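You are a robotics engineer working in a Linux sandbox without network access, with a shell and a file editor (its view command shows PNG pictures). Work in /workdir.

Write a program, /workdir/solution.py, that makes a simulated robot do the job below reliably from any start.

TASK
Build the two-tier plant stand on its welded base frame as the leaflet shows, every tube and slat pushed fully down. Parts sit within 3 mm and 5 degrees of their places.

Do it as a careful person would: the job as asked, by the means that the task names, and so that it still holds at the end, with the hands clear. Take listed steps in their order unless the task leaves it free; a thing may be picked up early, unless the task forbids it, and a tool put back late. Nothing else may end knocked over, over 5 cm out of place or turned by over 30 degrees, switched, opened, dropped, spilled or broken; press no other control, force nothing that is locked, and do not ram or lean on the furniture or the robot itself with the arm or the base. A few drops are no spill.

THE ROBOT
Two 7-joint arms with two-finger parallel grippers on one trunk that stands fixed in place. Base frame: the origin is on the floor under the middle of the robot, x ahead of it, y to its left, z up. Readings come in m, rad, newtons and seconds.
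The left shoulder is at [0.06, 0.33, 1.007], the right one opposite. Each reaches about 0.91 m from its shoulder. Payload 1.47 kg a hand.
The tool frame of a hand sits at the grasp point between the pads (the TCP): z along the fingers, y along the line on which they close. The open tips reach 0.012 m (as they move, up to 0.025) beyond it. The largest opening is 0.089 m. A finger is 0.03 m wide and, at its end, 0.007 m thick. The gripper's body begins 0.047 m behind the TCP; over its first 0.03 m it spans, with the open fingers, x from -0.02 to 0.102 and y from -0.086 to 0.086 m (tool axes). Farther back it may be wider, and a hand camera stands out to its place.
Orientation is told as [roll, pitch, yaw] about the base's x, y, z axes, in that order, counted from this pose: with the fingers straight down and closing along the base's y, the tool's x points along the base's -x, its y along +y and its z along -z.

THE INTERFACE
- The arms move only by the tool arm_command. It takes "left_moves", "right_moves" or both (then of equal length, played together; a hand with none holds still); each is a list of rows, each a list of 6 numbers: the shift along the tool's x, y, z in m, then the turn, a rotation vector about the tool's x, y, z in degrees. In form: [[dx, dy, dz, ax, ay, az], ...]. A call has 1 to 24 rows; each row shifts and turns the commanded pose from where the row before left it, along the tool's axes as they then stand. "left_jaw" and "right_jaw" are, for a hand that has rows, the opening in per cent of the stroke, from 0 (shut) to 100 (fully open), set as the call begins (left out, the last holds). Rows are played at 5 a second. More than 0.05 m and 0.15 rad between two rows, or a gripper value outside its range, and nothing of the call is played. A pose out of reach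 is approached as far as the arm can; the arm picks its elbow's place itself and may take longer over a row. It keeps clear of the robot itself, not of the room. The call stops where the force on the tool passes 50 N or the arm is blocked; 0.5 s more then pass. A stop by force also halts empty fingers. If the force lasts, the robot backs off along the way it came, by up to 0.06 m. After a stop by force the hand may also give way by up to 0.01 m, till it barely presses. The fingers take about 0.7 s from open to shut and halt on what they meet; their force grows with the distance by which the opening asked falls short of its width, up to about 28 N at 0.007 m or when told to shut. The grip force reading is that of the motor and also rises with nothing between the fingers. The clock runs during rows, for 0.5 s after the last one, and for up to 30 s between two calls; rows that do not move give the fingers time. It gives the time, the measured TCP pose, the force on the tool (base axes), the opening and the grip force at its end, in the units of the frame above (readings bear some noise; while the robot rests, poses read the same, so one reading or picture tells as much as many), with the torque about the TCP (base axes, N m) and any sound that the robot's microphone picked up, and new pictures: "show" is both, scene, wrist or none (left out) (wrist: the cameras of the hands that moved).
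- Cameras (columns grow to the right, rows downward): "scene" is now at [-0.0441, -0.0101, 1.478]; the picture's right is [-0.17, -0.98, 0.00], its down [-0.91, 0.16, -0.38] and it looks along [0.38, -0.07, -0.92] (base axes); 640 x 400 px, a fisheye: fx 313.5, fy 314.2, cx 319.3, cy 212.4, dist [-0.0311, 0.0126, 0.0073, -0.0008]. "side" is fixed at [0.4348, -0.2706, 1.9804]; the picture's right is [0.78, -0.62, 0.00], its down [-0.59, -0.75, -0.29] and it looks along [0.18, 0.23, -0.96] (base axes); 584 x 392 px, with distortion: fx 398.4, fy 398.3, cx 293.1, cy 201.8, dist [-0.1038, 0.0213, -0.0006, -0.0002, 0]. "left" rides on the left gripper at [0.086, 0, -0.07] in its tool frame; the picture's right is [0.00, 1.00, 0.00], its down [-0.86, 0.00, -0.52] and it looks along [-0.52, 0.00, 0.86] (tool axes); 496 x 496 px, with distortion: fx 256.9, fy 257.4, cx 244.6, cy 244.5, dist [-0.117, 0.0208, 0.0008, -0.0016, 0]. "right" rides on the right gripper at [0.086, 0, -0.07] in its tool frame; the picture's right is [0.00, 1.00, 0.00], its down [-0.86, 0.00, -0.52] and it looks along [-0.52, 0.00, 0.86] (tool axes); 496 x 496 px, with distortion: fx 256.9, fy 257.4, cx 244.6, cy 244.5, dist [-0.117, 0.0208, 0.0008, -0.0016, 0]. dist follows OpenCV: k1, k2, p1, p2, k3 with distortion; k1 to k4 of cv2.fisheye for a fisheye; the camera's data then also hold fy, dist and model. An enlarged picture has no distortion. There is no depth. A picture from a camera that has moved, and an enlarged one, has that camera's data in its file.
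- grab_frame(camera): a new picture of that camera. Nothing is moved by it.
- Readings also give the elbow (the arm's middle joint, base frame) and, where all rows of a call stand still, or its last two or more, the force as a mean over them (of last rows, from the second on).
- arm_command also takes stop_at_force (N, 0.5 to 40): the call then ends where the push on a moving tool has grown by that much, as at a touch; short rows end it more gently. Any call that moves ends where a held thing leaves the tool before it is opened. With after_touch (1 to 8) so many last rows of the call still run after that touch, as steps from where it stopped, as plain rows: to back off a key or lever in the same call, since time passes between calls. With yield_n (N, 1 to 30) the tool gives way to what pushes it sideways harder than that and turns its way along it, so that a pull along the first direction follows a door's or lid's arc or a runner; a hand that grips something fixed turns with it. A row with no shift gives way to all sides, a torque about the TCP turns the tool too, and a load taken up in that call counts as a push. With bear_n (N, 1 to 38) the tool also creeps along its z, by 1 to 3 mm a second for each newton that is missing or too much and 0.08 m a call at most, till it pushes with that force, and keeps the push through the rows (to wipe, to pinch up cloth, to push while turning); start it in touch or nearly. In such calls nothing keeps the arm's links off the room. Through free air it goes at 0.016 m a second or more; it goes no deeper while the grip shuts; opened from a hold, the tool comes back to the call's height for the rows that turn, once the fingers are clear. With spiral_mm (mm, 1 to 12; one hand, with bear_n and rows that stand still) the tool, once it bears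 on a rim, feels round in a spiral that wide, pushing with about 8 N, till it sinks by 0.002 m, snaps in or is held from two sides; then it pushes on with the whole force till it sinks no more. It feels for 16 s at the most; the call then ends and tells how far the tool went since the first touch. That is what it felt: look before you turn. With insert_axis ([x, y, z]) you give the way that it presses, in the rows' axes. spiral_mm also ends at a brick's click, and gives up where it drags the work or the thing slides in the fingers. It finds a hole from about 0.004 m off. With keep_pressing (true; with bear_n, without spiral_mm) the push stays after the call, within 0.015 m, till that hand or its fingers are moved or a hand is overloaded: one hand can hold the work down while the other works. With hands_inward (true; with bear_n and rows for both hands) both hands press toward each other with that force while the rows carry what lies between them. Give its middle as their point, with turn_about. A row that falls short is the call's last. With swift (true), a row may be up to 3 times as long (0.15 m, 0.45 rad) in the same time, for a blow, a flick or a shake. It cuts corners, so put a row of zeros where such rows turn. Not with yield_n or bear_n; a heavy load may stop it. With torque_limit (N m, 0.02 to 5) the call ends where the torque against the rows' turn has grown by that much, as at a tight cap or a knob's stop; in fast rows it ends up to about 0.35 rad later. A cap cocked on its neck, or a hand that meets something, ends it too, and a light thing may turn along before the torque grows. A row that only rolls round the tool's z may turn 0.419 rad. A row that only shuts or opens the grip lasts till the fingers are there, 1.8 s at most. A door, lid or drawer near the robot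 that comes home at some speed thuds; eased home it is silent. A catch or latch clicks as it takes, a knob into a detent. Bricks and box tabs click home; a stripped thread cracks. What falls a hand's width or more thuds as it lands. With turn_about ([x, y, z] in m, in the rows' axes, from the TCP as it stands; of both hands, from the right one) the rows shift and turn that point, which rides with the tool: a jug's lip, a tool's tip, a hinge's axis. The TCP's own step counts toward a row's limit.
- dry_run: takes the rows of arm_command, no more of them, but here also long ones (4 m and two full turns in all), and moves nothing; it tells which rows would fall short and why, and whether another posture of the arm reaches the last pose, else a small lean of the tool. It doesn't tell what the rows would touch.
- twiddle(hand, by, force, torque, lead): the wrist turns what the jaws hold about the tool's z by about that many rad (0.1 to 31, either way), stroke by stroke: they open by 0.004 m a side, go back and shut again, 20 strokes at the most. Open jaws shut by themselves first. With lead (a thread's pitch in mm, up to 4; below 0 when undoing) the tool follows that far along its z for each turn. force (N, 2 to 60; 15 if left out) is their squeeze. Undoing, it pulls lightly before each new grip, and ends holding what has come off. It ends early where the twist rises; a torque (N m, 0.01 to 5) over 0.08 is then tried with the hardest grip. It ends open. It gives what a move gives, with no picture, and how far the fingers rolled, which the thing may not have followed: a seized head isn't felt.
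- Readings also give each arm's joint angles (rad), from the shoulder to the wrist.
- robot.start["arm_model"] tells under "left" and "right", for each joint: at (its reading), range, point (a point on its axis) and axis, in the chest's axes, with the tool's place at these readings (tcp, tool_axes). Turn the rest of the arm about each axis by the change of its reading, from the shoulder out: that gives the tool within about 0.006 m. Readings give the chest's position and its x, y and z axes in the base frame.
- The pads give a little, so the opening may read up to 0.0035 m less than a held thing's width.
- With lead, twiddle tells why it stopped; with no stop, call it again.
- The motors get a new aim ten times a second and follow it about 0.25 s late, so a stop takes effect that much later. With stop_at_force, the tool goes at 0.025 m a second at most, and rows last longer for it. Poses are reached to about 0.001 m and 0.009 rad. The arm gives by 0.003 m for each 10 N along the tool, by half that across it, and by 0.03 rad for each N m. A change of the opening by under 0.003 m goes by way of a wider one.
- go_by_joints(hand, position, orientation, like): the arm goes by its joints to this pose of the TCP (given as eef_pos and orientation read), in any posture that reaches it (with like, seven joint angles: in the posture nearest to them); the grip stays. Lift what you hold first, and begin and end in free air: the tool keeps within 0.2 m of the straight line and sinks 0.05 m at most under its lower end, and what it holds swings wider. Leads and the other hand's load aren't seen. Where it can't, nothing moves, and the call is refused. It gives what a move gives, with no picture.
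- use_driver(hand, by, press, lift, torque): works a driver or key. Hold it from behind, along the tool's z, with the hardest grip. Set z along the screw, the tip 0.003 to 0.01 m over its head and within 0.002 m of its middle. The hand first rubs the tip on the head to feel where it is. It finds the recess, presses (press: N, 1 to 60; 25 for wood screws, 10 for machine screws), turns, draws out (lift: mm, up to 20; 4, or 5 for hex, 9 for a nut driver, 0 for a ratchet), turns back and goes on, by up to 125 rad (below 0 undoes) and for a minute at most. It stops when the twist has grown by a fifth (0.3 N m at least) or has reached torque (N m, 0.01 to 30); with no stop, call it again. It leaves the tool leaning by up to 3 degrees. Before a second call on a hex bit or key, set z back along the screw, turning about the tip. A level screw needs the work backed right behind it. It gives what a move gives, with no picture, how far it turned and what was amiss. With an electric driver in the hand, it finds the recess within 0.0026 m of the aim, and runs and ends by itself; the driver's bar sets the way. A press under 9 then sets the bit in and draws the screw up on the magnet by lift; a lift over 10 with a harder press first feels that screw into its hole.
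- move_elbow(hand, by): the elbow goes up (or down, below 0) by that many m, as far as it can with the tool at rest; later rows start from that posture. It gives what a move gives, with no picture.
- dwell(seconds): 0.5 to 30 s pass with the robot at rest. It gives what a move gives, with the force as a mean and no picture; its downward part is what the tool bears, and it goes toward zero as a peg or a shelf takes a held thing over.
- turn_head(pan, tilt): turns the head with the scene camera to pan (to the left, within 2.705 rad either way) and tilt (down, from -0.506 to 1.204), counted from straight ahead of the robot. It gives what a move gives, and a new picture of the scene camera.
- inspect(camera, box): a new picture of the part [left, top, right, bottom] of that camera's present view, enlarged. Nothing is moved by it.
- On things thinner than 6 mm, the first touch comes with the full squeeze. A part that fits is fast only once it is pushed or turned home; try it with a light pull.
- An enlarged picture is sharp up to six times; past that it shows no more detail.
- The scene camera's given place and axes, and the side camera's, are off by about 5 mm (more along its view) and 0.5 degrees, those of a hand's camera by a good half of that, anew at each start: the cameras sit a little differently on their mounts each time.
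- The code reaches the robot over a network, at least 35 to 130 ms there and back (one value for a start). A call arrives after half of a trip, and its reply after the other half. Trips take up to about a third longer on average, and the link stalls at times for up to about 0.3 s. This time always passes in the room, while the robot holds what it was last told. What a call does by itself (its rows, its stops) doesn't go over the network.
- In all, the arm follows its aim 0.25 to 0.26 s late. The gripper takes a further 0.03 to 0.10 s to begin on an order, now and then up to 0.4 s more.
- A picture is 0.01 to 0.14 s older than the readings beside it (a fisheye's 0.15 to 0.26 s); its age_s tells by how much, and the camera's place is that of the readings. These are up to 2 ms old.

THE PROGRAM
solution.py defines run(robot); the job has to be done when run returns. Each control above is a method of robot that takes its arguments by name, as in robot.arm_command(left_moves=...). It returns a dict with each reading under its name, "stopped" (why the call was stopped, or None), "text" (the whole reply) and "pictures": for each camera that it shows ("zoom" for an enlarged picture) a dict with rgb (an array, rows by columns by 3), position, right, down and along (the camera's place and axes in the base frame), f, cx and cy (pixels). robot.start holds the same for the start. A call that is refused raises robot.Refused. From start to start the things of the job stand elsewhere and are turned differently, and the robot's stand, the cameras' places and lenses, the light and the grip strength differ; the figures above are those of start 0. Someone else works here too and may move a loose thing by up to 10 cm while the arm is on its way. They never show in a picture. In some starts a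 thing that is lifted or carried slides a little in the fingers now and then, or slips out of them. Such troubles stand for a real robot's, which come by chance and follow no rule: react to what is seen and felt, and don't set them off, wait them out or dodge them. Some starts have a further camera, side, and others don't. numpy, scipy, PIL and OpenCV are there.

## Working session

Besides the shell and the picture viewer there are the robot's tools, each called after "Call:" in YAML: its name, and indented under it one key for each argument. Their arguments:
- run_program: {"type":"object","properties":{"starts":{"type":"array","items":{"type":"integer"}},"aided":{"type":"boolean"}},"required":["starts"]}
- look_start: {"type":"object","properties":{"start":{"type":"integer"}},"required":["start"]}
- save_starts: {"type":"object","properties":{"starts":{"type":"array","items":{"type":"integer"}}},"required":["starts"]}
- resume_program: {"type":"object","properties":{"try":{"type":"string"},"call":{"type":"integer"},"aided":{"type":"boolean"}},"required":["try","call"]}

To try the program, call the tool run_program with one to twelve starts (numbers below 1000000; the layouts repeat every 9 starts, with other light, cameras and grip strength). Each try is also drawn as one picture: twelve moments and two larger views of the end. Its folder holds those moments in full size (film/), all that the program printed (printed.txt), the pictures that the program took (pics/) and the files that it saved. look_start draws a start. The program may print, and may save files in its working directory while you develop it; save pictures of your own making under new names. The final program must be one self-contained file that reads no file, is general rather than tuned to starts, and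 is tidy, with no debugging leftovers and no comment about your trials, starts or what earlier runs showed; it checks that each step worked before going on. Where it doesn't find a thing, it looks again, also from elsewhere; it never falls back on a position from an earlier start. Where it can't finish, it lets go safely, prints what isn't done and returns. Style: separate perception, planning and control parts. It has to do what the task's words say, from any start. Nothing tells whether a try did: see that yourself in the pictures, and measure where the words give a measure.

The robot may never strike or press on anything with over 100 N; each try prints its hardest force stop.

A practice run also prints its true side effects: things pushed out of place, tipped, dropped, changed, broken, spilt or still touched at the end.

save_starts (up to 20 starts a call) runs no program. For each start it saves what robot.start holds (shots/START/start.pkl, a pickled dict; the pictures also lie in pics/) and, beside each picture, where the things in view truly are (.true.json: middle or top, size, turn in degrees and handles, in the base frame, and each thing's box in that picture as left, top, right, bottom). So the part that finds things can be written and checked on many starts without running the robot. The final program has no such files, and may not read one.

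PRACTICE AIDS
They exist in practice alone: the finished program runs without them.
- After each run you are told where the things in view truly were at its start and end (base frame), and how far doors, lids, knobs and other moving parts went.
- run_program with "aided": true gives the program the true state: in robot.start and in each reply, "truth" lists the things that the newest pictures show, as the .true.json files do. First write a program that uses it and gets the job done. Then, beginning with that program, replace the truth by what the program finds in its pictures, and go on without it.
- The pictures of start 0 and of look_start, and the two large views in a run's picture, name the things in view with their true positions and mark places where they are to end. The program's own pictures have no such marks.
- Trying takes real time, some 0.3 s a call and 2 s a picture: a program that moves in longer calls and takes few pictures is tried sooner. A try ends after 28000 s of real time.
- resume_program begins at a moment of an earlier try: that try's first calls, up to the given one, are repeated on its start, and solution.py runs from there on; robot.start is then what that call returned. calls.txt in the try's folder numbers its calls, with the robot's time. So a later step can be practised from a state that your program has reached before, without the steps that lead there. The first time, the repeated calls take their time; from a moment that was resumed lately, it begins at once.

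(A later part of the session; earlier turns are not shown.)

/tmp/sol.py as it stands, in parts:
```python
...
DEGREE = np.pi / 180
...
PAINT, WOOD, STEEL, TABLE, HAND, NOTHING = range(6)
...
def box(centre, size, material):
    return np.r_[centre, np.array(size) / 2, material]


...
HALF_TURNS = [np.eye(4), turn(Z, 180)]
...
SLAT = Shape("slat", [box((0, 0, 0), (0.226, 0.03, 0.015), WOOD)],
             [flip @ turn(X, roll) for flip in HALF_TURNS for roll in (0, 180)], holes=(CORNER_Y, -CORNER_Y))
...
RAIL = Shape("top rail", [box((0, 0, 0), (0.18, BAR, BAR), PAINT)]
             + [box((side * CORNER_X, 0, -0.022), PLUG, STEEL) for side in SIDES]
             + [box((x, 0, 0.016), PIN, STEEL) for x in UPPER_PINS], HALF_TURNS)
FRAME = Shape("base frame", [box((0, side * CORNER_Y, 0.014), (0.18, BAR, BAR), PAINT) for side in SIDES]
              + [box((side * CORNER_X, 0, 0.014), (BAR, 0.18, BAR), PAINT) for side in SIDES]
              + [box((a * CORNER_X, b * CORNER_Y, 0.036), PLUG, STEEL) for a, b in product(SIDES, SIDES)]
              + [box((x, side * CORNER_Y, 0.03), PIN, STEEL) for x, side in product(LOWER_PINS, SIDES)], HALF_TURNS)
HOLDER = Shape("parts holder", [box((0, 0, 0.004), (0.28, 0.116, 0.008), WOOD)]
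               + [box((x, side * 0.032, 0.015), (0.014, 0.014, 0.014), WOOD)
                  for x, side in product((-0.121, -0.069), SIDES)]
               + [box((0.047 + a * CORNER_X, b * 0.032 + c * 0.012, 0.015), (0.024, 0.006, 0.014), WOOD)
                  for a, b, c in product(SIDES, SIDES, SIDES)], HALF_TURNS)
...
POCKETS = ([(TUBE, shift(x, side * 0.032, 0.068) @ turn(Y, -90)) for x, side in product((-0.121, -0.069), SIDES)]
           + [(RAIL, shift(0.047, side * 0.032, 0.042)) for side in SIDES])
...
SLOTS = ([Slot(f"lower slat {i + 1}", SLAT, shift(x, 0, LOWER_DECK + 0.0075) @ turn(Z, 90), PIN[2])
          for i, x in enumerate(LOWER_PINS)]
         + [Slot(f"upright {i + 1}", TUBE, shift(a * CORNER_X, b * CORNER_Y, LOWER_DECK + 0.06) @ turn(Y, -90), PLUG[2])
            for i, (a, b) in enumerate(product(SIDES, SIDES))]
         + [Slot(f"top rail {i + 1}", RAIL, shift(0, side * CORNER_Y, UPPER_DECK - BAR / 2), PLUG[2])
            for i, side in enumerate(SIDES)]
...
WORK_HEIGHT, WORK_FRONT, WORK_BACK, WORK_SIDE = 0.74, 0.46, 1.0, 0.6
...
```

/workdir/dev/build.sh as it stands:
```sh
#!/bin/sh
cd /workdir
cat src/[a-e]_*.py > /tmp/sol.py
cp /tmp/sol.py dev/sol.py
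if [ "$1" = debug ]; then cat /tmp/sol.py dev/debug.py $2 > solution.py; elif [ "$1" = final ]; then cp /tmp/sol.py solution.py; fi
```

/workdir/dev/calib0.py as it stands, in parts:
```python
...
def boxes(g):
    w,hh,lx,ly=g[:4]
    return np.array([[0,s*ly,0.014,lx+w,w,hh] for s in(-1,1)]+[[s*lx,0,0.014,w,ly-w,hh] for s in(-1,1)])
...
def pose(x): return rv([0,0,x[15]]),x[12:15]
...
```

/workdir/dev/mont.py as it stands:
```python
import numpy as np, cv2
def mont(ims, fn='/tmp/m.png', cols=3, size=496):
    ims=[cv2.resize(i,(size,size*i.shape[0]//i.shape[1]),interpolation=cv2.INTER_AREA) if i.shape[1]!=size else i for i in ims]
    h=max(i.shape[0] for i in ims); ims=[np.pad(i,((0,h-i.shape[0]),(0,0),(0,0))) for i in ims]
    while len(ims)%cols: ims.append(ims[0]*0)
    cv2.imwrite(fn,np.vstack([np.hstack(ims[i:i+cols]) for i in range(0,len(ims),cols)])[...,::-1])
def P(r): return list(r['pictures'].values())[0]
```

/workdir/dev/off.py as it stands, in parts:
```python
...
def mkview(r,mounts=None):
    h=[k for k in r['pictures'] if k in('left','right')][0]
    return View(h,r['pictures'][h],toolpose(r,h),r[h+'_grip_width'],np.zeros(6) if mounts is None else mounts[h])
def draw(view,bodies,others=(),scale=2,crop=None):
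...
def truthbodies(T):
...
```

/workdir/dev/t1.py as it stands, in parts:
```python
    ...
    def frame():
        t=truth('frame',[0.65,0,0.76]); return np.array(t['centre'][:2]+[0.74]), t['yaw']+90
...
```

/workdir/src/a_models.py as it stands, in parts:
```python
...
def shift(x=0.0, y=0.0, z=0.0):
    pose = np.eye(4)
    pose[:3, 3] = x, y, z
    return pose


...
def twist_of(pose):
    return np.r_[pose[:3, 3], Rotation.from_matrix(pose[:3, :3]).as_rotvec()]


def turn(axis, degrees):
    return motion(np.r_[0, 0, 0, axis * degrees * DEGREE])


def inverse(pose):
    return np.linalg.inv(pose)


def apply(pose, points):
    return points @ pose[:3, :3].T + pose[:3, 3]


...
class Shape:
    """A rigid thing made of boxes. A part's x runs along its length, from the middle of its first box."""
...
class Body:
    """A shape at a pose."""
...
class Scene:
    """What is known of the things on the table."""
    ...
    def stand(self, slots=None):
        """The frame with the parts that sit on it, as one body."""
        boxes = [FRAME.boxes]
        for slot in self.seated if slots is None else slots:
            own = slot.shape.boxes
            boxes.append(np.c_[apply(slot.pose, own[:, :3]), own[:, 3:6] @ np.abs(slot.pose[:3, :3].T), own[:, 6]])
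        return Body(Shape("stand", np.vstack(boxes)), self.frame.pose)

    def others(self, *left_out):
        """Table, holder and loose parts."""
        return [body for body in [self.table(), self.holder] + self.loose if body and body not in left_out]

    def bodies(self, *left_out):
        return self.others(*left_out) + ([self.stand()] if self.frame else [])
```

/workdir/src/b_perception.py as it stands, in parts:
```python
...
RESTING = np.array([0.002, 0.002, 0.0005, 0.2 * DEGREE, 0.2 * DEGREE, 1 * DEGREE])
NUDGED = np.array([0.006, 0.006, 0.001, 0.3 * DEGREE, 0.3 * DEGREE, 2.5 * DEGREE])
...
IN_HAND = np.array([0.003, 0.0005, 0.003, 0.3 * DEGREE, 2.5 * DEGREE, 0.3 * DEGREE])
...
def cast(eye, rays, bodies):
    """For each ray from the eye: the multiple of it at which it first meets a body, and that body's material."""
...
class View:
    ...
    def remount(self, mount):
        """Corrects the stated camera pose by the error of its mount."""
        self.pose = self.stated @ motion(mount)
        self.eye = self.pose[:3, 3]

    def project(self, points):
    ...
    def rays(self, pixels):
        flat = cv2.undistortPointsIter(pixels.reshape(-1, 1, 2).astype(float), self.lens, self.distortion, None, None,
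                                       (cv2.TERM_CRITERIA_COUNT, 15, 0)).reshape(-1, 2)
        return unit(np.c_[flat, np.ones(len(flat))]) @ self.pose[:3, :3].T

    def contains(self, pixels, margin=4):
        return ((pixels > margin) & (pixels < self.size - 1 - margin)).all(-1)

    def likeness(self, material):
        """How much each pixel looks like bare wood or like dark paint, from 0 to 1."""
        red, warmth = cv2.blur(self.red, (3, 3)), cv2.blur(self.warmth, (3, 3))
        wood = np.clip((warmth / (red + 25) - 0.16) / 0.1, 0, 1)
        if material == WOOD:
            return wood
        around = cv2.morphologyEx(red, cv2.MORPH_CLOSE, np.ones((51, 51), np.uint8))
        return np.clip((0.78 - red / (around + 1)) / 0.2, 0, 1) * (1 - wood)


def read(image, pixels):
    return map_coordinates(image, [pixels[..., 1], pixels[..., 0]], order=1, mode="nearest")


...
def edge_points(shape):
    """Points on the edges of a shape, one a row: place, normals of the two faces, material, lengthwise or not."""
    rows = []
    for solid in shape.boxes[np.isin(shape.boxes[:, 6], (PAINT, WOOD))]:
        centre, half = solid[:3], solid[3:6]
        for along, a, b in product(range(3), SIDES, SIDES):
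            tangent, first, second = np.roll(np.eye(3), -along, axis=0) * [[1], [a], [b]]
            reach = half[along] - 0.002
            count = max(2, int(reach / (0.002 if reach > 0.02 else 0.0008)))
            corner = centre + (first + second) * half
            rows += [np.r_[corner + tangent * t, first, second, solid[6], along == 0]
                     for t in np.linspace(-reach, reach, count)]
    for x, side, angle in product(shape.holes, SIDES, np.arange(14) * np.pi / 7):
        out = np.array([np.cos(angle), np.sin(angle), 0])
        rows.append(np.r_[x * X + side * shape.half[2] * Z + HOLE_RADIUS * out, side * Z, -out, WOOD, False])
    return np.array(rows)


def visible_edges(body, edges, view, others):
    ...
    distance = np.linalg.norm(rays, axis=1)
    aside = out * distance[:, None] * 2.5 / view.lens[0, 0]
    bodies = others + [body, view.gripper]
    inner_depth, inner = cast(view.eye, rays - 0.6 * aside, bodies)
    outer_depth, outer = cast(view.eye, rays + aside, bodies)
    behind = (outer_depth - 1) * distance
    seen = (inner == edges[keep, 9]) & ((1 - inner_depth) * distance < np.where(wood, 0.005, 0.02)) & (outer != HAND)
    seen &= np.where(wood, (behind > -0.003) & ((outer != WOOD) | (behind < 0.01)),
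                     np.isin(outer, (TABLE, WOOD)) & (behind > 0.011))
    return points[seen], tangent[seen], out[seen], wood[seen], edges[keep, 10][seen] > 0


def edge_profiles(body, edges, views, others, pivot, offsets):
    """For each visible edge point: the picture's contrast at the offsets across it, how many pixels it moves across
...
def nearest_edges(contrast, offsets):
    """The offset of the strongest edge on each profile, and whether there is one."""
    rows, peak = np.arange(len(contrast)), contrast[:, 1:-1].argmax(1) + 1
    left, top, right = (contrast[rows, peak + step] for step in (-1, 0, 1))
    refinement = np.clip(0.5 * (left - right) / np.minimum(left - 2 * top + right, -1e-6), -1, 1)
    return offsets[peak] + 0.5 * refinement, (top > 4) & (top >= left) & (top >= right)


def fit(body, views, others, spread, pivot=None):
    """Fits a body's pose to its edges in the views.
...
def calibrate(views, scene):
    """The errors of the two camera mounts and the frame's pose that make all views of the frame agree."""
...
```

```bash
cd /workdir && cat >> src/b_perception.py <<'E'
# ----------------------------------------------------------------------------------------------------------- searching

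class Hull:
    """The space over the table that looks like a material in every view, though no known body explains it."""

    CELL = 0.004

    def __init__(self, material, views, scene, known):
        self.corner = np.array([WORK_FRONT, -WORK_SIDE, scene.height - 0.02])
        size = np.ceil(np.array([WORK_BACK - WORK_FRONT, 2 * WORK_SIDE, 0.23]) / self.CELL).astype(int)
        self.cells = np.zeros(size, np.float32)
        maps = [self.votes(material, view, known) for view in views]
        plane = np.indices(size[:2]).reshape(2, -1).T
        for level in range(1, size[2] - 1):
            points = self.corner + np.c_[plane, np.full(len(plane), level)] * self.CELL
            least, voters = np.ones(len(points)), np.zeros(len(points))
            for view, (vote, depth) in zip(views, maps):
                alive = np.flatnonzero(least > 0)
                pixels = view.project(points[alive])
                shown = view.contains(pixels)
                alive, (column, row) = alive[shown], np.rint(pixels[shown] / 2).astype(int).T
                counts = (vote[row, column] >= 0) & (np.linalg.norm(points[alive] - view.eye, axis=1) < depth[row, column])
                alive = alive[counts]
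                least[alive] = np.minimum(least[alive], vote[row, column][counts])
                voters[alive] += 1
            self.cells[1:-1, 1:-1, level] = (least * np.minimum(voters / 2, 1)).reshape(size[:2])[1:-1, 1:-1]

    @staticmethod
    def votes(material, view, known):
        """At half size: each pixel's vote for the material (below zero for none), and how far its ray is free."""
        side = view.size // 2
        pixels = np.indices((side, side)).reshape(2, -1).T[:, ::-1] * 2.0
        depth, seen = (a.reshape(side, side) for a in cast(view.eye, view.rays(pixels), known + [view.gripper]))
        rival = PAINT if material == WOOD else WOOD
        vote, like_rival = view.likeness(material)[::2, ::2], view.likeness(rival)[::2, ::2]
        explained = np.isin(seen, (material, HAND, NOTHING) if material == PAINT else (material, HAND))
        explained = cv2.dilate(explained.astype(np.uint8), np.ones((3, 3), np.uint8)) > 0
        vote[(explained & (vote > 0.3)) | ((like_rival > 0.5) & (seen != rival))] = -1
        return vote, depth + np.where(seen == TABLE, 0.03, 0.004)

    def at(self, points):
        index = np.clip(np.rint((points - self.corner) / self.CELL).astype(int), 0, np.array(self.cells.shape) - 1)
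        return self.cells[index[..., 0], index[..., 1], index[..., 2]]

    def filled(self):
        return self.corner + np.argwhere(self.cells > 0.4) * self.CELL

    def clear_around(self, body):
        index = np.argwhere(self.cells > 0)
        near = index[distances(self.corner + index * self.CELL, [body]) < 0.008]
        self.cells[tuple(near.T)] = 0


def distances(points, bodies):
    """How far each point is from the nearest of the bodies; below zero inside one."""
    least = np.full(len(points), np.inf)
    for body in bodies:
        local = apply(inverse(body.pose), points).T
        for solid in body.shape.boxes:
            beyond = np.abs(local - solid[:3, None]) - solid[3:6, None]
            least = np.minimum(least, np.linalg.norm(np.maximum(beyond, 0), axis=0) + np.minimum(beyond.max(0), 0))
    return least


def footprint(shape):
    """Points well inside and just outside the outline of a shape, at the height of its first box."""
    random = np.random.default_rng(0)
    reach = (np.abs(shape.boxes[:, :2]) + shape.boxes[:, 3:5]).max(0) + 0.015
    points = np.c_[random.uniform(-reach, reach, (1500, 2)), np.full(1500, shape.boxes[0, 2])]
    columns = shape.boxes[shape.boxes[:, 6] == shape.material] * [1, 1, 1, 1, 1, 99, 1]
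    depth = distances(points, [Body(Shape(shape.name, columns), np.eye(4))])
    return points[(depth < -0.004) & (depth > -0.016)][:40], points[(depth > 0.005) & (depth < 0.012)][:40]


def best_match(shape, hull, heights=None):
    """The pose at which the shape fills the hull best, and its score: lying level between two heights of its first
    box, or else at any height and slope."""
    random = np.random.default_rng(0)
    inside, outside = footprint(shape)

    def scores(turned, places):
        return (hull.at(places[:, None] + inside @ turned.T).mean(1) - hull.at(places[:, None] + outside @ turned.T).mean(1))

    seeds = hull.filled()
    if heights:
        seeds = seeds[(seeds[:, 2] >= heights[0]) & (seeds[:, 2] <= heights[1])]
    if not len(seeds):
        return None, 0.0
    seeds = random.permutation(seeds)[:1200]
    anchor = shape.boxes[0, :3]
    slopes = [0] if heights else [0, *range(8, 40, 10), *range(-8, -40, -10), 50, -50, 65, -65, 78, -78, 90]
    best, best_score = None, -1.0
    for yaw, slope in product(range(0, 180, 5 if heights else 8), slopes):
        turned = (turn(Z, yaw) @ turn(Y, slope))[:3, :3]
        found = scores(turned, seeds - turned @ anchor)
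        if found.max() > best_score:
            best, best_score = (seeds[found.argmax()] - turned @ anchor, yaw, slope), found.max()
    for _ in range(60):
        place, yaw, slope = best
        yaw, slope = yaw + random.normal(0, 1.5), slope + (0 if heights else random.normal(0, 2))
        turned = (turn(Z, yaw) @ turn(Y, slope))[:3, :3]
        places = place + random.normal(size=(40, 3)) * [0.008, 0.003, 0 if heights else 0.003] @ turned.T
        found = scores(turned, places)
        if found.max() > best_score:
            best, best_score = (places[found.argmax()], yaw, slope), found.max()
    return shift(*best[0]) @ turn(Z, best[1]) @ turn(Y, best[2]), best_score


E
dev/build.sh
cat > /tmp/a.py <<'E'
import sys; sys.path.insert(0,'dev')
from off import *
ims=[]
for s in (0,1,3,4,5,6,7,8):
    d=pickle.load(open(f'runs/006_start{s}/explore.pkl','rb'))
    sc=Scene(); tb=truthbodies(d['start']['truth'])
    V={k:mkview(d[k]) for k in d if len(k)==2}
    S=[V[k] for k in 'l0 l1 l2 r0 r1 r2'.split()]
    t=time.time(); H=Hull(PAINT,S,sc,sc.bodies()); t1=time.time()
    p,q=best_match(FRAME,H,(0.725,0.785)); print(s,'frame',twist_of(p)*1000,round(q,2),round(t1-t,1),round(time.time()-t1,1))
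    a=H.cells[::-1,::-1,8]
    sc.frame=Body(FRAME,shift(0.755,0,0.74)); m,F=calibrate(list(V.values()),sc); sc.frame.pose=F; sc.height=F[2,3]
    for v in V.values(): v.remount(m[v.hand])
    H=Hull(WOOD,S,sc,sc.bodies()); b=H.cells[::-1,::-1,7].copy()
    p,q=best_match(HOLDER,H,(0.744,0.749)); p[2,3]=sc.height; f=fit(Body(HOLDER,p),S,sc.bodies(),NUDGED); print('   holder',twist_of(p)*1000,round(q,2),round(f.quality,2),twist_of(f.pose)*1000)
    for h in HALF_TURNS:
        r=[(round(float(g.quality),2),min(np.linalg.norm(x.position-g.pose[:3,3]) for x in tb).round(4).item()) for g in [fit(Body(sh,f.pose@h@pk),S,sc.bodies()+[Body(HOLDER,f.pose@h)]+[Body(s2,f.pose@h@p2) for s2,p2 in POCKETS if p2 is not pk],RESTING) for sh,pk in POCKETS]]
        print('     ',r)
    H.clear_around(Body(HOLDER,f.pose)); out=[]
    for i in range(8):
        p,q=best_match(SLAT,H,(0.746,0.750))
        if p is None: break
        p[2,3]=sc.height+.0075; g=fit(Body(SLAT,p),S,sc.bodies()+[x for x in tb if x.shape is not SLAT],NUDGED); H.clear_around(Body(SLAT,p))
        out.append('%.2f/%.2f/%.1f'%(q,g.quality,1000*min(np.linalg.norm(x.position-g.pose[:3,3]) for x in tb)))
    print('   ',out)
    ims+= [np.dstack([a,a,a])*255,np.dstack([b,b,b])*255]
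mont([i.astype(np.uint8) for i in ims],cols=4,size=450)
E
python /tmp/a.py
```

```text
0 frame [750.62  -0.66 742.     0.     0.   -31.13] 0.9 2.5 0.3
   holder [ 692.71 -235.53  739.79    0.      0.     -1.56] 0.75 0.37 [ 691.67 -233.89  738.25   -4.04   -1.33   11.97]
      [(0.94, 0.0017), (0.94, 0.0018), (0.96, 0.0013), (0.96, 0.0018), (0.59, 0.0008), (0.56, 0.0007)]
      [(0.02, 0.0808), (0.11, 0.0793), (0.09, 0.0355), (0.07, 0.0342), (0.31, 0.0383), (0.33, 0.0384)]
    ['1.00/0.99/0.5', '1.00/0.97/0.7', '1.00/0.87/0.7', '1.00/0.98/0.4', '1.00/0.98/1.0', '1.00/0.96/0.4', '1.00/0.99/0.7', '0.57/0.10/243.4']
1 frame [759.42   3.24 738.     0.     0.    10.74] 0.95 2.0 0.3
   holder [ 695.79 -216.09  739.95    0.      0.    -47.05] 0.74 0.39 [ 693.01 -215.02  738.71   -5.78   -2.77  -25.4 ]
      [(0.93, 0.0014), (0.87, 0.0011), (0.79, 0.0009), (0.8, 0.0009), (0.62, 0.0009), (0.56, 0.0002)]
      [(0.0, 0.081), (0.05, 0.0805), (0.08, 0.033), (0.04, 0.0352), (0.32, 0.0383), (0.37, 0.0389)]
    ['1.00/0.94/0.8', '1.00/0.97/1.4', '1.00/0.99/0.8', '1.00/0.97/1.0', '1.00/0.97/0.7', '0.99/0.97/0.5', '1.00/0.99/0.4', '0.55/0.11/254.7']
3 frame [ 759.32   -1.3   726.      0.      0.   3085.12] 0.87 1.9 0.3
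   holder [ 700.67 -217.7   739.69    0.      0.   3015.37] 0.68 0.3 [ 699.6  -215.91  737.85   -4.5    -2.95 2973.18]
      [(0.03, 0.0813), (0.11, 0.0807), (0.1, 0.0311), (0.0, 0.0346), (0.34, 0.0384), (0.38, 0.0387)]
      [(0.89, 0.0017), (0.94, 0.0023), (0.77, 0.0009), (0.84, 0.0018), (0.62, 0.0008), (0.53, 0.001)]
    ['1.00/0.96/0.7', '1.00/0.97/0.4', '1.00/0.99/0.8', '1.00/0.96/0.5', '1.00/0.93/0.6', '1.00/0.98/0.4', '1.00/0.95/1.0', '0.60/0.18/188.1']
4 frame [757.98  -4.15 734.     0.     0.     8.6 ] 0.91 2.0 0.3
   holder [ 727.64 -208.64  739.48    0.      0.    -11.75] 0.77 0.45 [ 726.54 -209.17  739.05   -3.89   -1.23  -33.3 ]
      [(0.97, 0.0009), (0.94, 0.0014), (0.79, 0.0008), (0.92, 0.0011), (0.63, 0.0008), (0.55, 0.0006)]
      [(0.0, 0.0811), (0.0, 0.0797), (0.04, 0.0337), (0.0, 0.0379), (0.37, 0.0391), (0.36, 0.0391)]
    ['1.00/0.98/0.3', '1.00/0.97/0.5', '1.00/0.99/0.7', '1.00/0.96/1.2', '1.00/0.96/0.6', '1.00/0.99/1.2', '1.00/0.97/0.8', '0.55/0.16/235.2']
5 frame [755.13   4.08 734.     0.     0.   -42.8 ] 0.94 1.9 0.3
   holder [ 751.55 -236.    739.5     0.      0.     58.34] 0.76 0.45 [ 745.54 -236.7   738.27   -0.82   -2.55   44.16]
      [(0.96, 0.0015), (0.97, 0.0012), (0.86, 0.0012), (0.86, 0.0014), (0.6, 0.0008), (0.6, 0.0007)]
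      [(0.02, 0.0803), (0.03, 0.0781), (0.14, 0.0346), (0.1, 0.0322), (0.33, 0.0386), (0.36, 0.0388)]
    ['1.00/0.97/0.7', '1.00/0.99/0.9', '1.00/0.99/0.4', '1.00/0.99/0.5', '1.00/0.99/0.6', '1.00/0.99/0.2', '1.00/0.96/0.9', '0.60/0.18/188.9']
6 frame [754.2   -4.11 734.     0.     0.    79.07] 0.89 1.9 0.3
   holder [ 673.69 -232.74  739.53    0.      0.     45.5 ] 0.75 0.29 [ 674.95 -231.04  736.57    3.95   -2.53   61.32]
      [(0.83, 0.0031), (0.69, 0.0035), (0.83, 0.0021), (0.71, 0.0033), (0.63, 0.0006), (0.59, 0.0009)]
      [(0.16, 0.0795), (0.0, 0.0806), (0.1, 0.0317), (0.0, 0.0339), (0.22, 0.04), (0.34, 0.0389)]
    ['1.00/0.90/0.7', '1.00/0.99/0.9', '1.00/0.98/0.8', '1.00/0.99/1.1', '1.00/0.99/0.9', '1.00/0.94/0.4', '0.99/0.94/1.2', '0.57/0.12/229.6']
7 frame [758.15   2.33 730.     0.     0.   -15.51] 0.93 2.5 0.4
   holder [ 671.23 -222.49  740.13    0.      0.   3135.61] 0.67 0.21 [ 670.01 -222.45  737.33    5.5     0.08 3078.6 ]
      [(0.11, 0.0792), (0.0, 0.0802), (0.1, 0.034), (0.06, 0.0361), (0.29, 0.0386), (0.33, 0.0383)]
      [(0.89, 0.0019), (0.88, 0.0021), (0.89, 0.001), (0.76, 0.0016), (0.64, 0.0007), (0.59, 0.0007)]
    ['1.00/0.96/0.7', '1.00/0.96/1.2', '1.00/0.97/0.7', '1.00/0.99/0.8', '1.00/0.95/0.5', '1.00/0.95/0.9', '1.00/0.93/0.2', '0.47/0.13/281.5']
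8 frame [762.45  -0.92 726.     0.     0.   -10.3 ] 0.96 2.0 0.3
   holder [ 695.24 -194.76  739.69    0.      0.   3097.01] 0.69 0.27 [ 692.91 -196.63  737.4    -0.53    7.52 3073.38]
      [(0.02, 0.0804), (0.12, 0.0766), (0.07, 0.0317), (0.04, 0.0322), (0.31, 0.0383), (0.42, 0.0383)]
      [(0.96, 0.0018), (0.72, 0.002), (0.72, 0.0013), (0.76, 0.002), (0.67, 0.0006), (0.72, 0.001)]
    ['1.00/0.97/1.9', '1.00/0.96/0.8', '1.00/0.97/0.7', '1.00/0.94/1.8', '1.00/0.89/1.2', '1.00/0.87/1.4', '1.00/0.85/0.7', '0.55/0.14/171.2']
```

View /tmp/m.png

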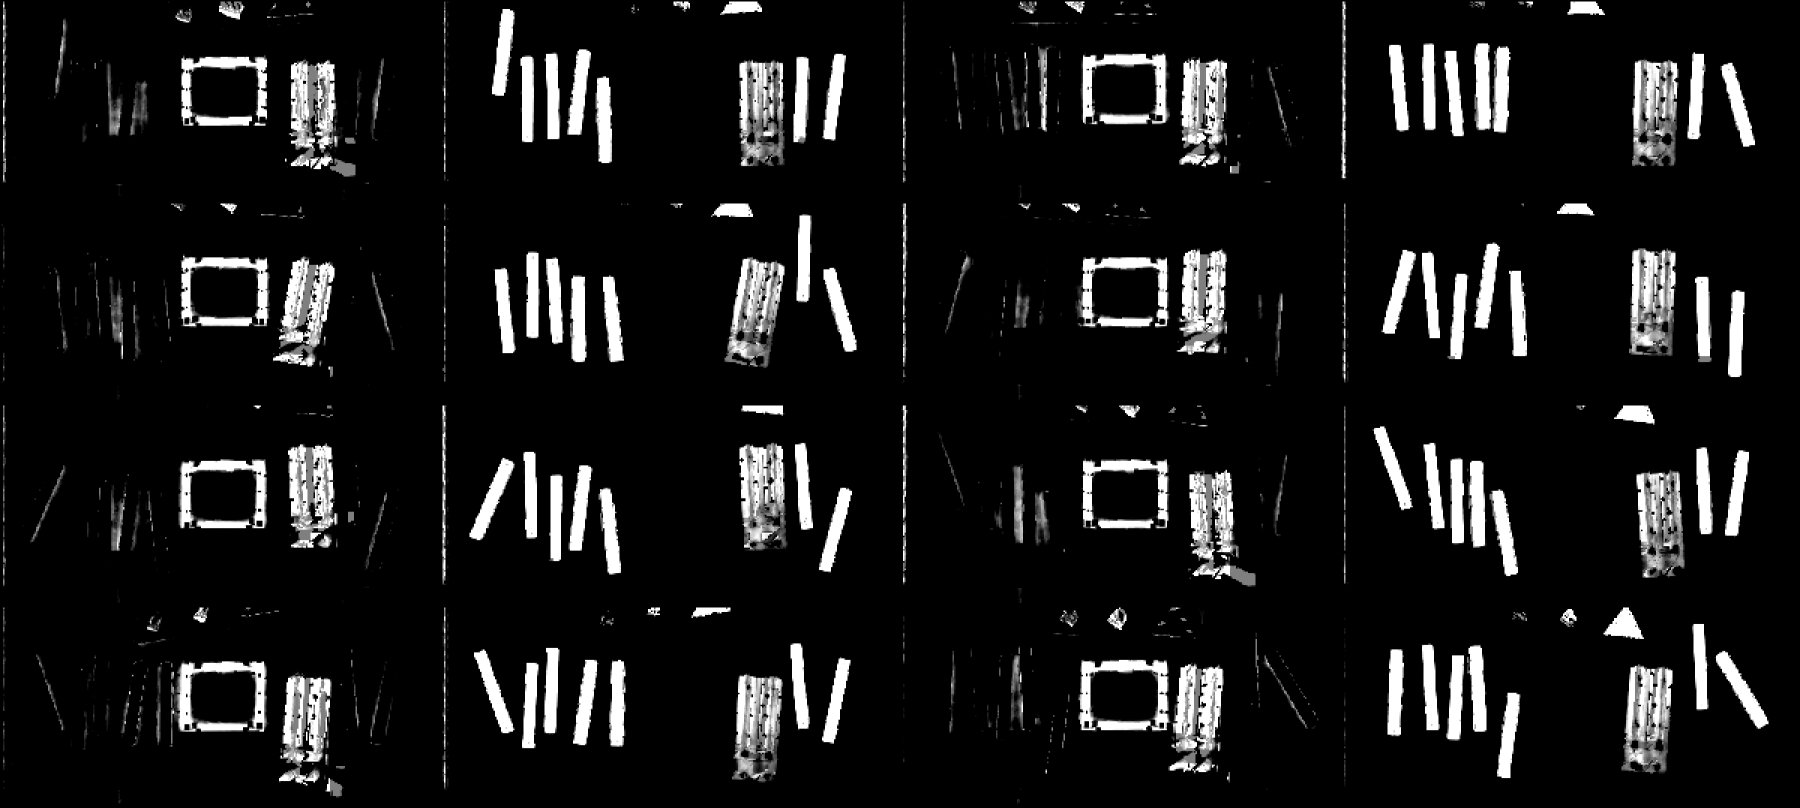

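```bash
cd /workdir && python - <<'E'
s=open('src/b_perception.py').read()
s=s.replace("wood = np.clip((warmth / (red + 25) - 0.16) / 0.1, 0, 1)","wood = np.clip((warmth / (red + 25) - 0.12) / 0.08, 0, 1)")
s=s.replace("for solid in shape.boxes[np.isin(shape.boxes[:, 6], (PAINT, WOOD))]:","for solid in shape.boxes[shape.boxes[:, 3:6].max(1) > 0.05]:")
s=s.replace("Points on the edges of a shape, one a row","Points on the edges of a shape's long boxes, one a row")
s=s.replace("np.isin(outer, (TABLE, WOOD)) & (behind > 0.011))","np.isin(outer, (TABLE, WOOD)) & (behind > np.where(lower[:, 2] < -0.7, 0.04, 0.011)))")
open('src/b_perception.py','w').write(s)
E
dev/build.sh
cat > /tmp/a.py <<'E'
import sys; sys.path.insert(0,'dev')
from off import *
d=pickle.load(open('runs/004_start2/explore.pkl','rb'))
sc=Scene(); sc.front=0.505; sc.frame=Body(FRAME,shift(0.755,0,0.74))
m,F=calibrate([mkview(d[k]) for k in d if len(k)==2 and k[0] in 'lr'],sc); print(m,twist_of(F)*1000); sc.height=F[2,3]
d=pickle.load(open('runs/005_start2/explore.pkl','rb'))
names='slat46 slat0 slat-46 tube0 tube1 tube2 tube3 rail0 rail1 slatT0 slatT1 slatT2 slatT3'.split()
F0=shift(0.654,0.002,0.74); ims=[]; ims2=[]
sc.holder=Body(HOLDER,shift(0.686,-0.243,0.74))
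for n,slot in zip(names,SLOTS):
    if n=='slatT1': continue
    sc.frame.pose=F0
    v=mkview(d[n+'_hover'],m); part=Body(slot.shape,F0@shift(0,0,slot.depth+0.006)@slot.pose)
    g=fit(part,[v],sc.bodies(),IN_HAND,v.tool); part2=Body(slot.shape,g.pose)
    f=fit(sc.stand(),[v],sc.others()+[part2],RESTING)
    rel=lambda p:(np.r_[p[:3,3],0,0,0]*0+twist_of(p))*1000
    def show(P,Q): return np.r_[(P[:3,3]-Q[:3,3])*1000,twist_of(P@inverse(Q))[3:]/DEGREE]
    print(n.ljust(8),'stand',show(f.pose,F0),round(f.quality,2),'part',show(g.pose,part.pose),round(g.quality,2),np.sqrt(np.diag(g.covariance))[[0,2,4]]*[1000,1000,57])
    ims.append(draw(v,[Body(sc.stand().shape,f.pose),part2],sc.others()))
    v=mkview(d[n+'_after'],m); part=Body(slot.shape,F0@slot.pose)
    f=fit(sc.stand(),[v],sc.others()+[part],RESTING); sc.frame.pose=f.pose; part=Body(slot.shape,f.pose@slot.pose)
    g=fit(part,[v],sc.bodies(),np.array([.002,.002,.004,.04,.04,.02]))
    print('   after','stand',show(f.pose,F0),round(f.quality,2),'part',show(g.pose,part.pose),round(g.quality,2),np.sqrt(np.diag(g.covariance))[[2,3,4]]*[1000,57,57])
    ims2.append(draw(v,[sc.stand(),Body(slot.shape,g.pose)],sc.others()))
    sc.seated.append(slot)
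mont([i[:900] for i in ims],cols=4,size=500); mont([i[:900] for i in ims2],'/tmp/m2.png',cols=4,size=500)
E
python /tmp/a.py
```

```text
{'left': array([ 0.,  0., -0.,  0., -0.,  0.]), 'right': array([-0.,  0.,  0., -0., -0., -0.])} [755.37   1.13 740.11   0.     0.    -0.58]
slat46   stand [0.62 1.11 0.51 0.01 0.05 0.15] 0.92 part [ 0.93  0.82  1.15  0.66 -0.08 -0.08] 0.94 [0.79 0.72 0.62]
   after stand [ 0.78  1.2   0.28 -0.04  0.02  0.2 ] 0.92 part [ 0.66  0.4   1.48  0.22  0.36 -0.13] 0.84 [0.77 0.69 1.7 ]
slat0    stand [1.17 1.03 0.56 0.02 0.36 0.04] 0.94 part [ 0.81 -0.01  0.96  0.1  -0.11  0.06] 0.94 [0.82 0.71 0.63]
   after stand [ 1.15  1.25  0.27 -0.04  0.24  0.12] 0.95 part [-0.67 -0.2   0.9  -0.37 -0.01 -0.1 ] 0.81 [0.82 0.72 1.77]
slat-46  stand [ 0.93  0.89  0.45  0.07 -0.07  0.08] 0.89 part [ 0.67  0.24  1.75  0.61 -0.04 -0.01] 0.94 [0.77 0.69 0.6 ]
   after stand [ 1.39  0.79  0.56 -0.03  0.43 -0.01] 0.93 part [-0.07 -0.44  0.    0.06  0.    0.05] 0.84 [0.78 0.69 1.73]
tube0    stand [ 0.13  0.49  0.14 -0.    0.21  0.03] 0.77 part [0. 0. 0. 0. 0. 0.] 0.0 [3.   3.   2.49]
   after stand [ 0.35  0.82  0.23 -0.03  0.15  0.12] 0.81 part [-0.45 -0.28  1.57  0.07 -0.23  0.03] 0.45 [1.78 1.39 1.24]
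tube1    stand [ 0.7   0.64  0.29  0.13 -0.21  0.03] 0.77 part [-0.74 -0.06  0.63  0.03  0.82  0.01] 0.8 [1.87 1.4  0.86]
   after stand [ 0.83  0.69  0.63  0.04 -0.13  0.11] 0.83 part [-0.47  0.32 -0.12  0.01 -0.16 -0.31] 0.63 [1.46 0.64 1.39]
tube2    stand [ 0.27  0.57  0.34 -0.02  0.31  0.04] 0.98 part [ 0.18  0.    0.05  0.02 -0.44 -0.  ] 0.0 [2.31 2.79 1.45]
   after stand [ 0.3   0.75  0.12 -0.02  0.21  0.01] 0.97 part [-0.55 -0.46  0.56  0.11 -0.68 -0.11] 0.93 [1.24 0.54 1.42]
tube3    stand [0.69 0.63 0.39 0.03 0.08 0.21] 0.98 part [-0.09  0.01  0.01 -0.   -0.09  0.  ] 0.0 [2.01 2.72 1.29]
   after stand [ 1.01  0.66  0.23  0.05 -0.04  0.23] 0.98 part [-0.42 -0.17  0.96  0.05 -0.48 -0.18] 0.67 [1.29 0.73 1.33]
rail0    stand [ 0.62  0.58 -0.12 -0.02  0.1  -0.08] 0.96 part [ 0.64  0.76 -0.75  0.03 -0.18  0.18] 0.83 [1.16 1.14 1.29]
   after stand [ 0.71  0.45 -0.28  0.09 -0.02 -0.09] 0.96 part [-0.25  0.53 -2.81 -0.14  0.04  0.25] 0.83 [1.18 2.1  1.24]
rail1    stand [ 0.88  0.79  0.27 -0.01 -0.05  0.24] 0.96 part [ 1.    0.09 -2.62  0.    0.35  0.13] 0.83 [1.15 1.23 1.37]
   after stand [ 0.66  0.76  1.28 -0.43 -0.07  0.21] 0.98 part [ 0.19 -1.04 -4.29  0.26  0.35  0.02] 0.83 [1.16 2.1  1.24]
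slatT0   stand [1.22 1.09 0.07 0.08 0.08 0.16] 0.96 part [ 1.07  0.46  0.78  1.12 -0.1   0.57] 0.88 [1.68 1.22 1.32]
   after stand [ 1.31  1.01  0.3   0.01 -0.05  0.1 ] 0.96 part [ 0.06 -0.22  0.09 -0.28  0.01 -0.06] 0.88 [1.37 1.   2.24]
slatT2   stand [0.49 1.57 0.18 0.12 0.33 0.24] 0.79 part [ 0.06  0.1   4.29 -2.2  -0.01  0.33] 0.84 [0.72 0.79 0.54]
   after stand [0.26 1.38 0.19 0.02 0.21 0.18] 0.94 part [-0.03  0.3   0.36  0.07 -0.56 -0.02] 0.76 [0.35 0.66 1.59]
slatT3   stand [0.19 1.55 1.13 0.11 0.16 0.17] 0.76 part [ 0.14  0.81  3.45 -1.14  0.04  0.06] 0.88 [0.77 0.78 0.58]
   after stand [0.45 1.45 0.68 0.06 0.11 0.13] 0.94 part [-0.25 -0.49  0.13  0.33  0.23 -0.25] 0.76 [0.37 0.61 1.62]
```

View /tmp/m.png

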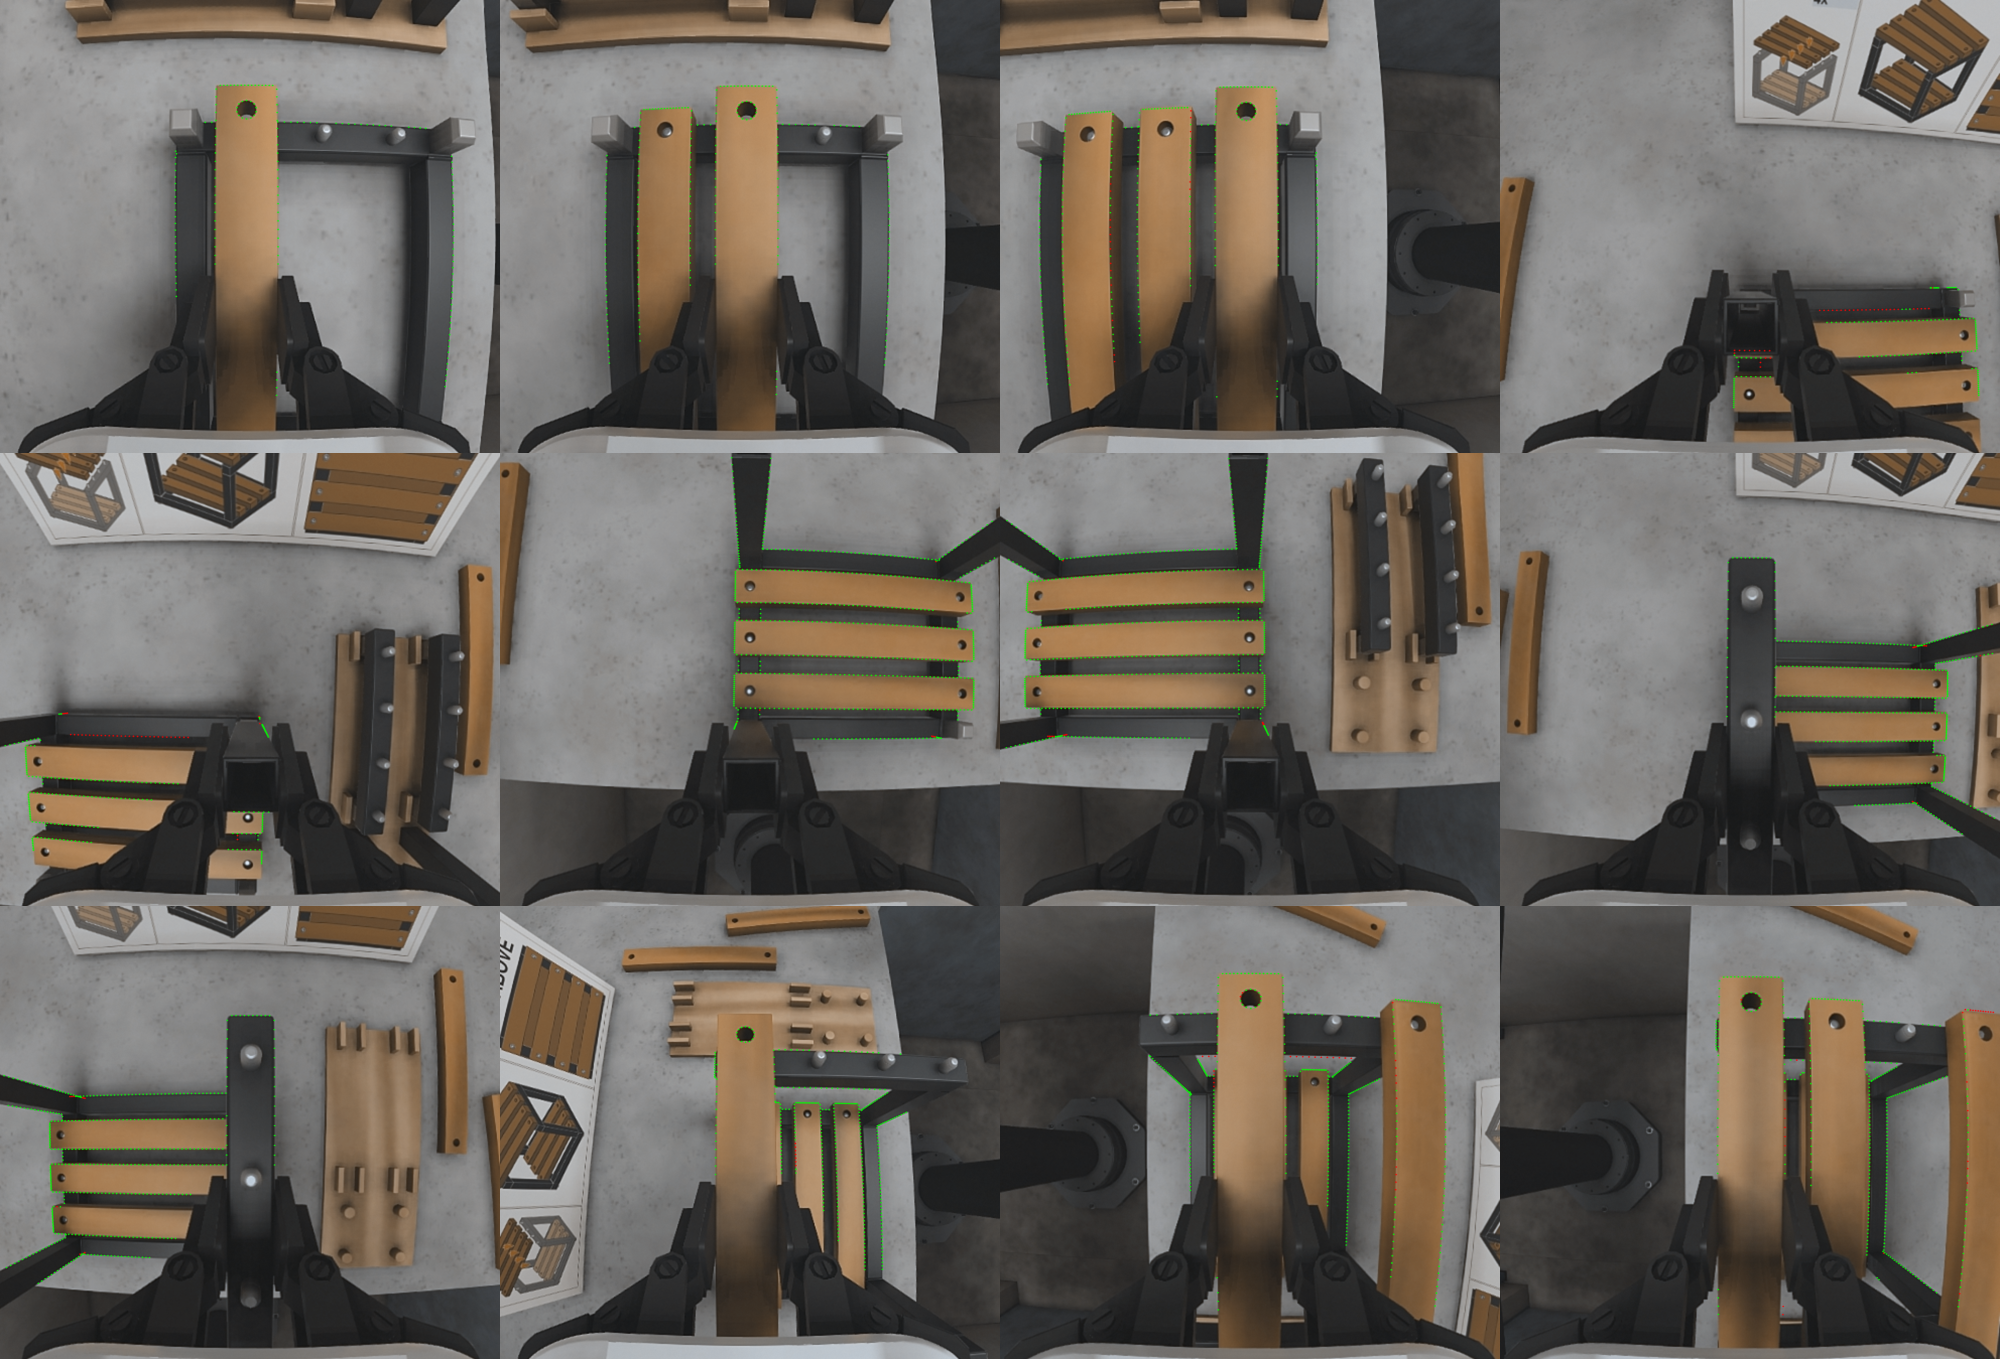

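```bash
cd /workdir && cat > /tmp/a.py <<'E'
import sys; sys.path.insert(0,'dev')
from off import *
import collections
for s in (0,1,3,4,5,6,7,8):
    d=pickle.load(open(f'runs/006_start{s}/explore.pkl','rb'))
    sc=Scene(); sc.front=0.505; tb=truthbodies(d['start']['truth']); sc.loose=tb
    V={k:mkview(d[k]) for k in d if len(k)==2}
    sc.frame=Body(FRAME,shift(0.755,0,0.74)); m,F=calibrate(list(V.values()),sc); sc.frame.pose=F; sc.height=F[2,3]
    r=[b for b in tb if b.shape is RAIL]; hp=r[0].pose.copy(); hp[:3,3]=(r[0].position+r[1].position)/2; sc.holder=Body(HOLDER,hp@shift(-.047,0,-.042))
    res=collections.defaultdict(list)
    for v in V.values():
        v.remount(m[v.hand])
        for b in tb:
            g=fit(b,[v],sc.bodies(b),RESTING)
            if g.quality<0.6: continue
            off=np.arange(-2.5,2.6,.5); c,J,k=edge_profiles(Body(b.shape,g.pose),edge_points(b.shape),[v],sc.bodies(b),g.pose,off); f,ok=nearest_edges(c,off); ok&=np.abs(f)<1
            for nm,sel in (('L',k),('E',~k)):
                if (ok&sel).sum()>15: res[b.shape.name+nm,v.hand[0]].append(f[ok&sel].mean())
    print(s,{k[0][-6:]+k[1]:round(float(np.median(x)),2) for k,x in sorted(res.items())})
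E
python /tmp/a.py
cat > /tmp/b.py <<'E'
import sys; sys.path.insert(0,'dev')
from off import *
d=pickle.load(open('runs/005_start2/explore.pkl','rb'))
mont([cv2.resize((255*(P(d[k])['rgb'][230:400,160:330]/255.)**0.6).astype(np.uint8),None,fx=3,fy=3,interpolation=cv2.INTER_CUBIC) for k in ('tube0_hover','tube1_hover','tube1_after')],cols=3,size=510)
E
python /tmp/b.py
```

```text
0 {'slatEl': 0.27, 'slatEr': 0.29, 'slatLl': 0.05, 'slatLr': 0.14, ' railEl': -0.16, ' railEr': -0.21, ' railLl': -0.09, ' railLr': -0.07, 'rightEr': -0.0, 'rightLr': -0.02}
1 {'slatEl': 0.33, 'slatEr': 0.29, 'slatLl': 0.13, 'slatLr': 0.1, ' railEl': -0.18, ' railEr': -0.17, ' railLl': -0.1, ' railLr': -0.06, 'rightEr': -0.04, 'rightLr': 0.02}
3 {'slatEl': 0.26, 'slatEr': 0.27, 'slatLl': 0.06, 'slatLr': 0.13, ' railEl': -0.12, ' railEr': -0.17, ' railLl': -0.17, ' railLr': -0.05, 'rightEr': -0.04, 'rightLl': -0.18, 'rightLr': -0.03}
4 {'slatEl': 0.28, 'slatEr': 0.24, 'slatLl': 0.07, 'slatLr': 0.11, ' railEl': -0.2, ' railEr': -0.27, ' railLl': -0.12, ' railLr': -0.09, 'rightEr': -0.06, 'rightLr': -0.13}
5 {'slatEl': 0.26, 'slatEr': 0.25, 'slatLl': 0.04, 'slatLr': 0.09, ' railEl': -0.13, ' railEr': -0.22, ' railLl': -0.11, ' railLr': -0.09, 'rightEr': -0.04, 'rightLl': -0.01, 'rightLr': -0.04}
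6 {'slatEl': 0.3, 'slatEr': 0.27, 'slatLl': 0.09, 'slatLr': 0.14, ' railEl': -0.05, ' railEr': -0.28, ' railLl': -0.06, ' railLr': -0.07, 'rightEr': -0.07, 'rightLr': -0.08}
7 {'slatEl': 0.32, 'slatEr': 0.31, 'slatLl': 0.09, 'slatLr': 0.14, ' railEl': -0.08, ' railEr': -0.14, ' railLl': -0.13, ' railLr': -0.07, 'rightEr': -0.08, 'rightLr': -0.04}
8 {'slatEl': 0.29, 'slatEr': 0.28, 'slatLl': 0.08, 'slatLr': 0.18, ' railEl': -0.14, ' railEr': -0.22, ' railLl': -0.09, ' railLr': -0.06, 'rightEr': -0.03, 'rightLl': 0.09, 'rightLr': 0.01}
```

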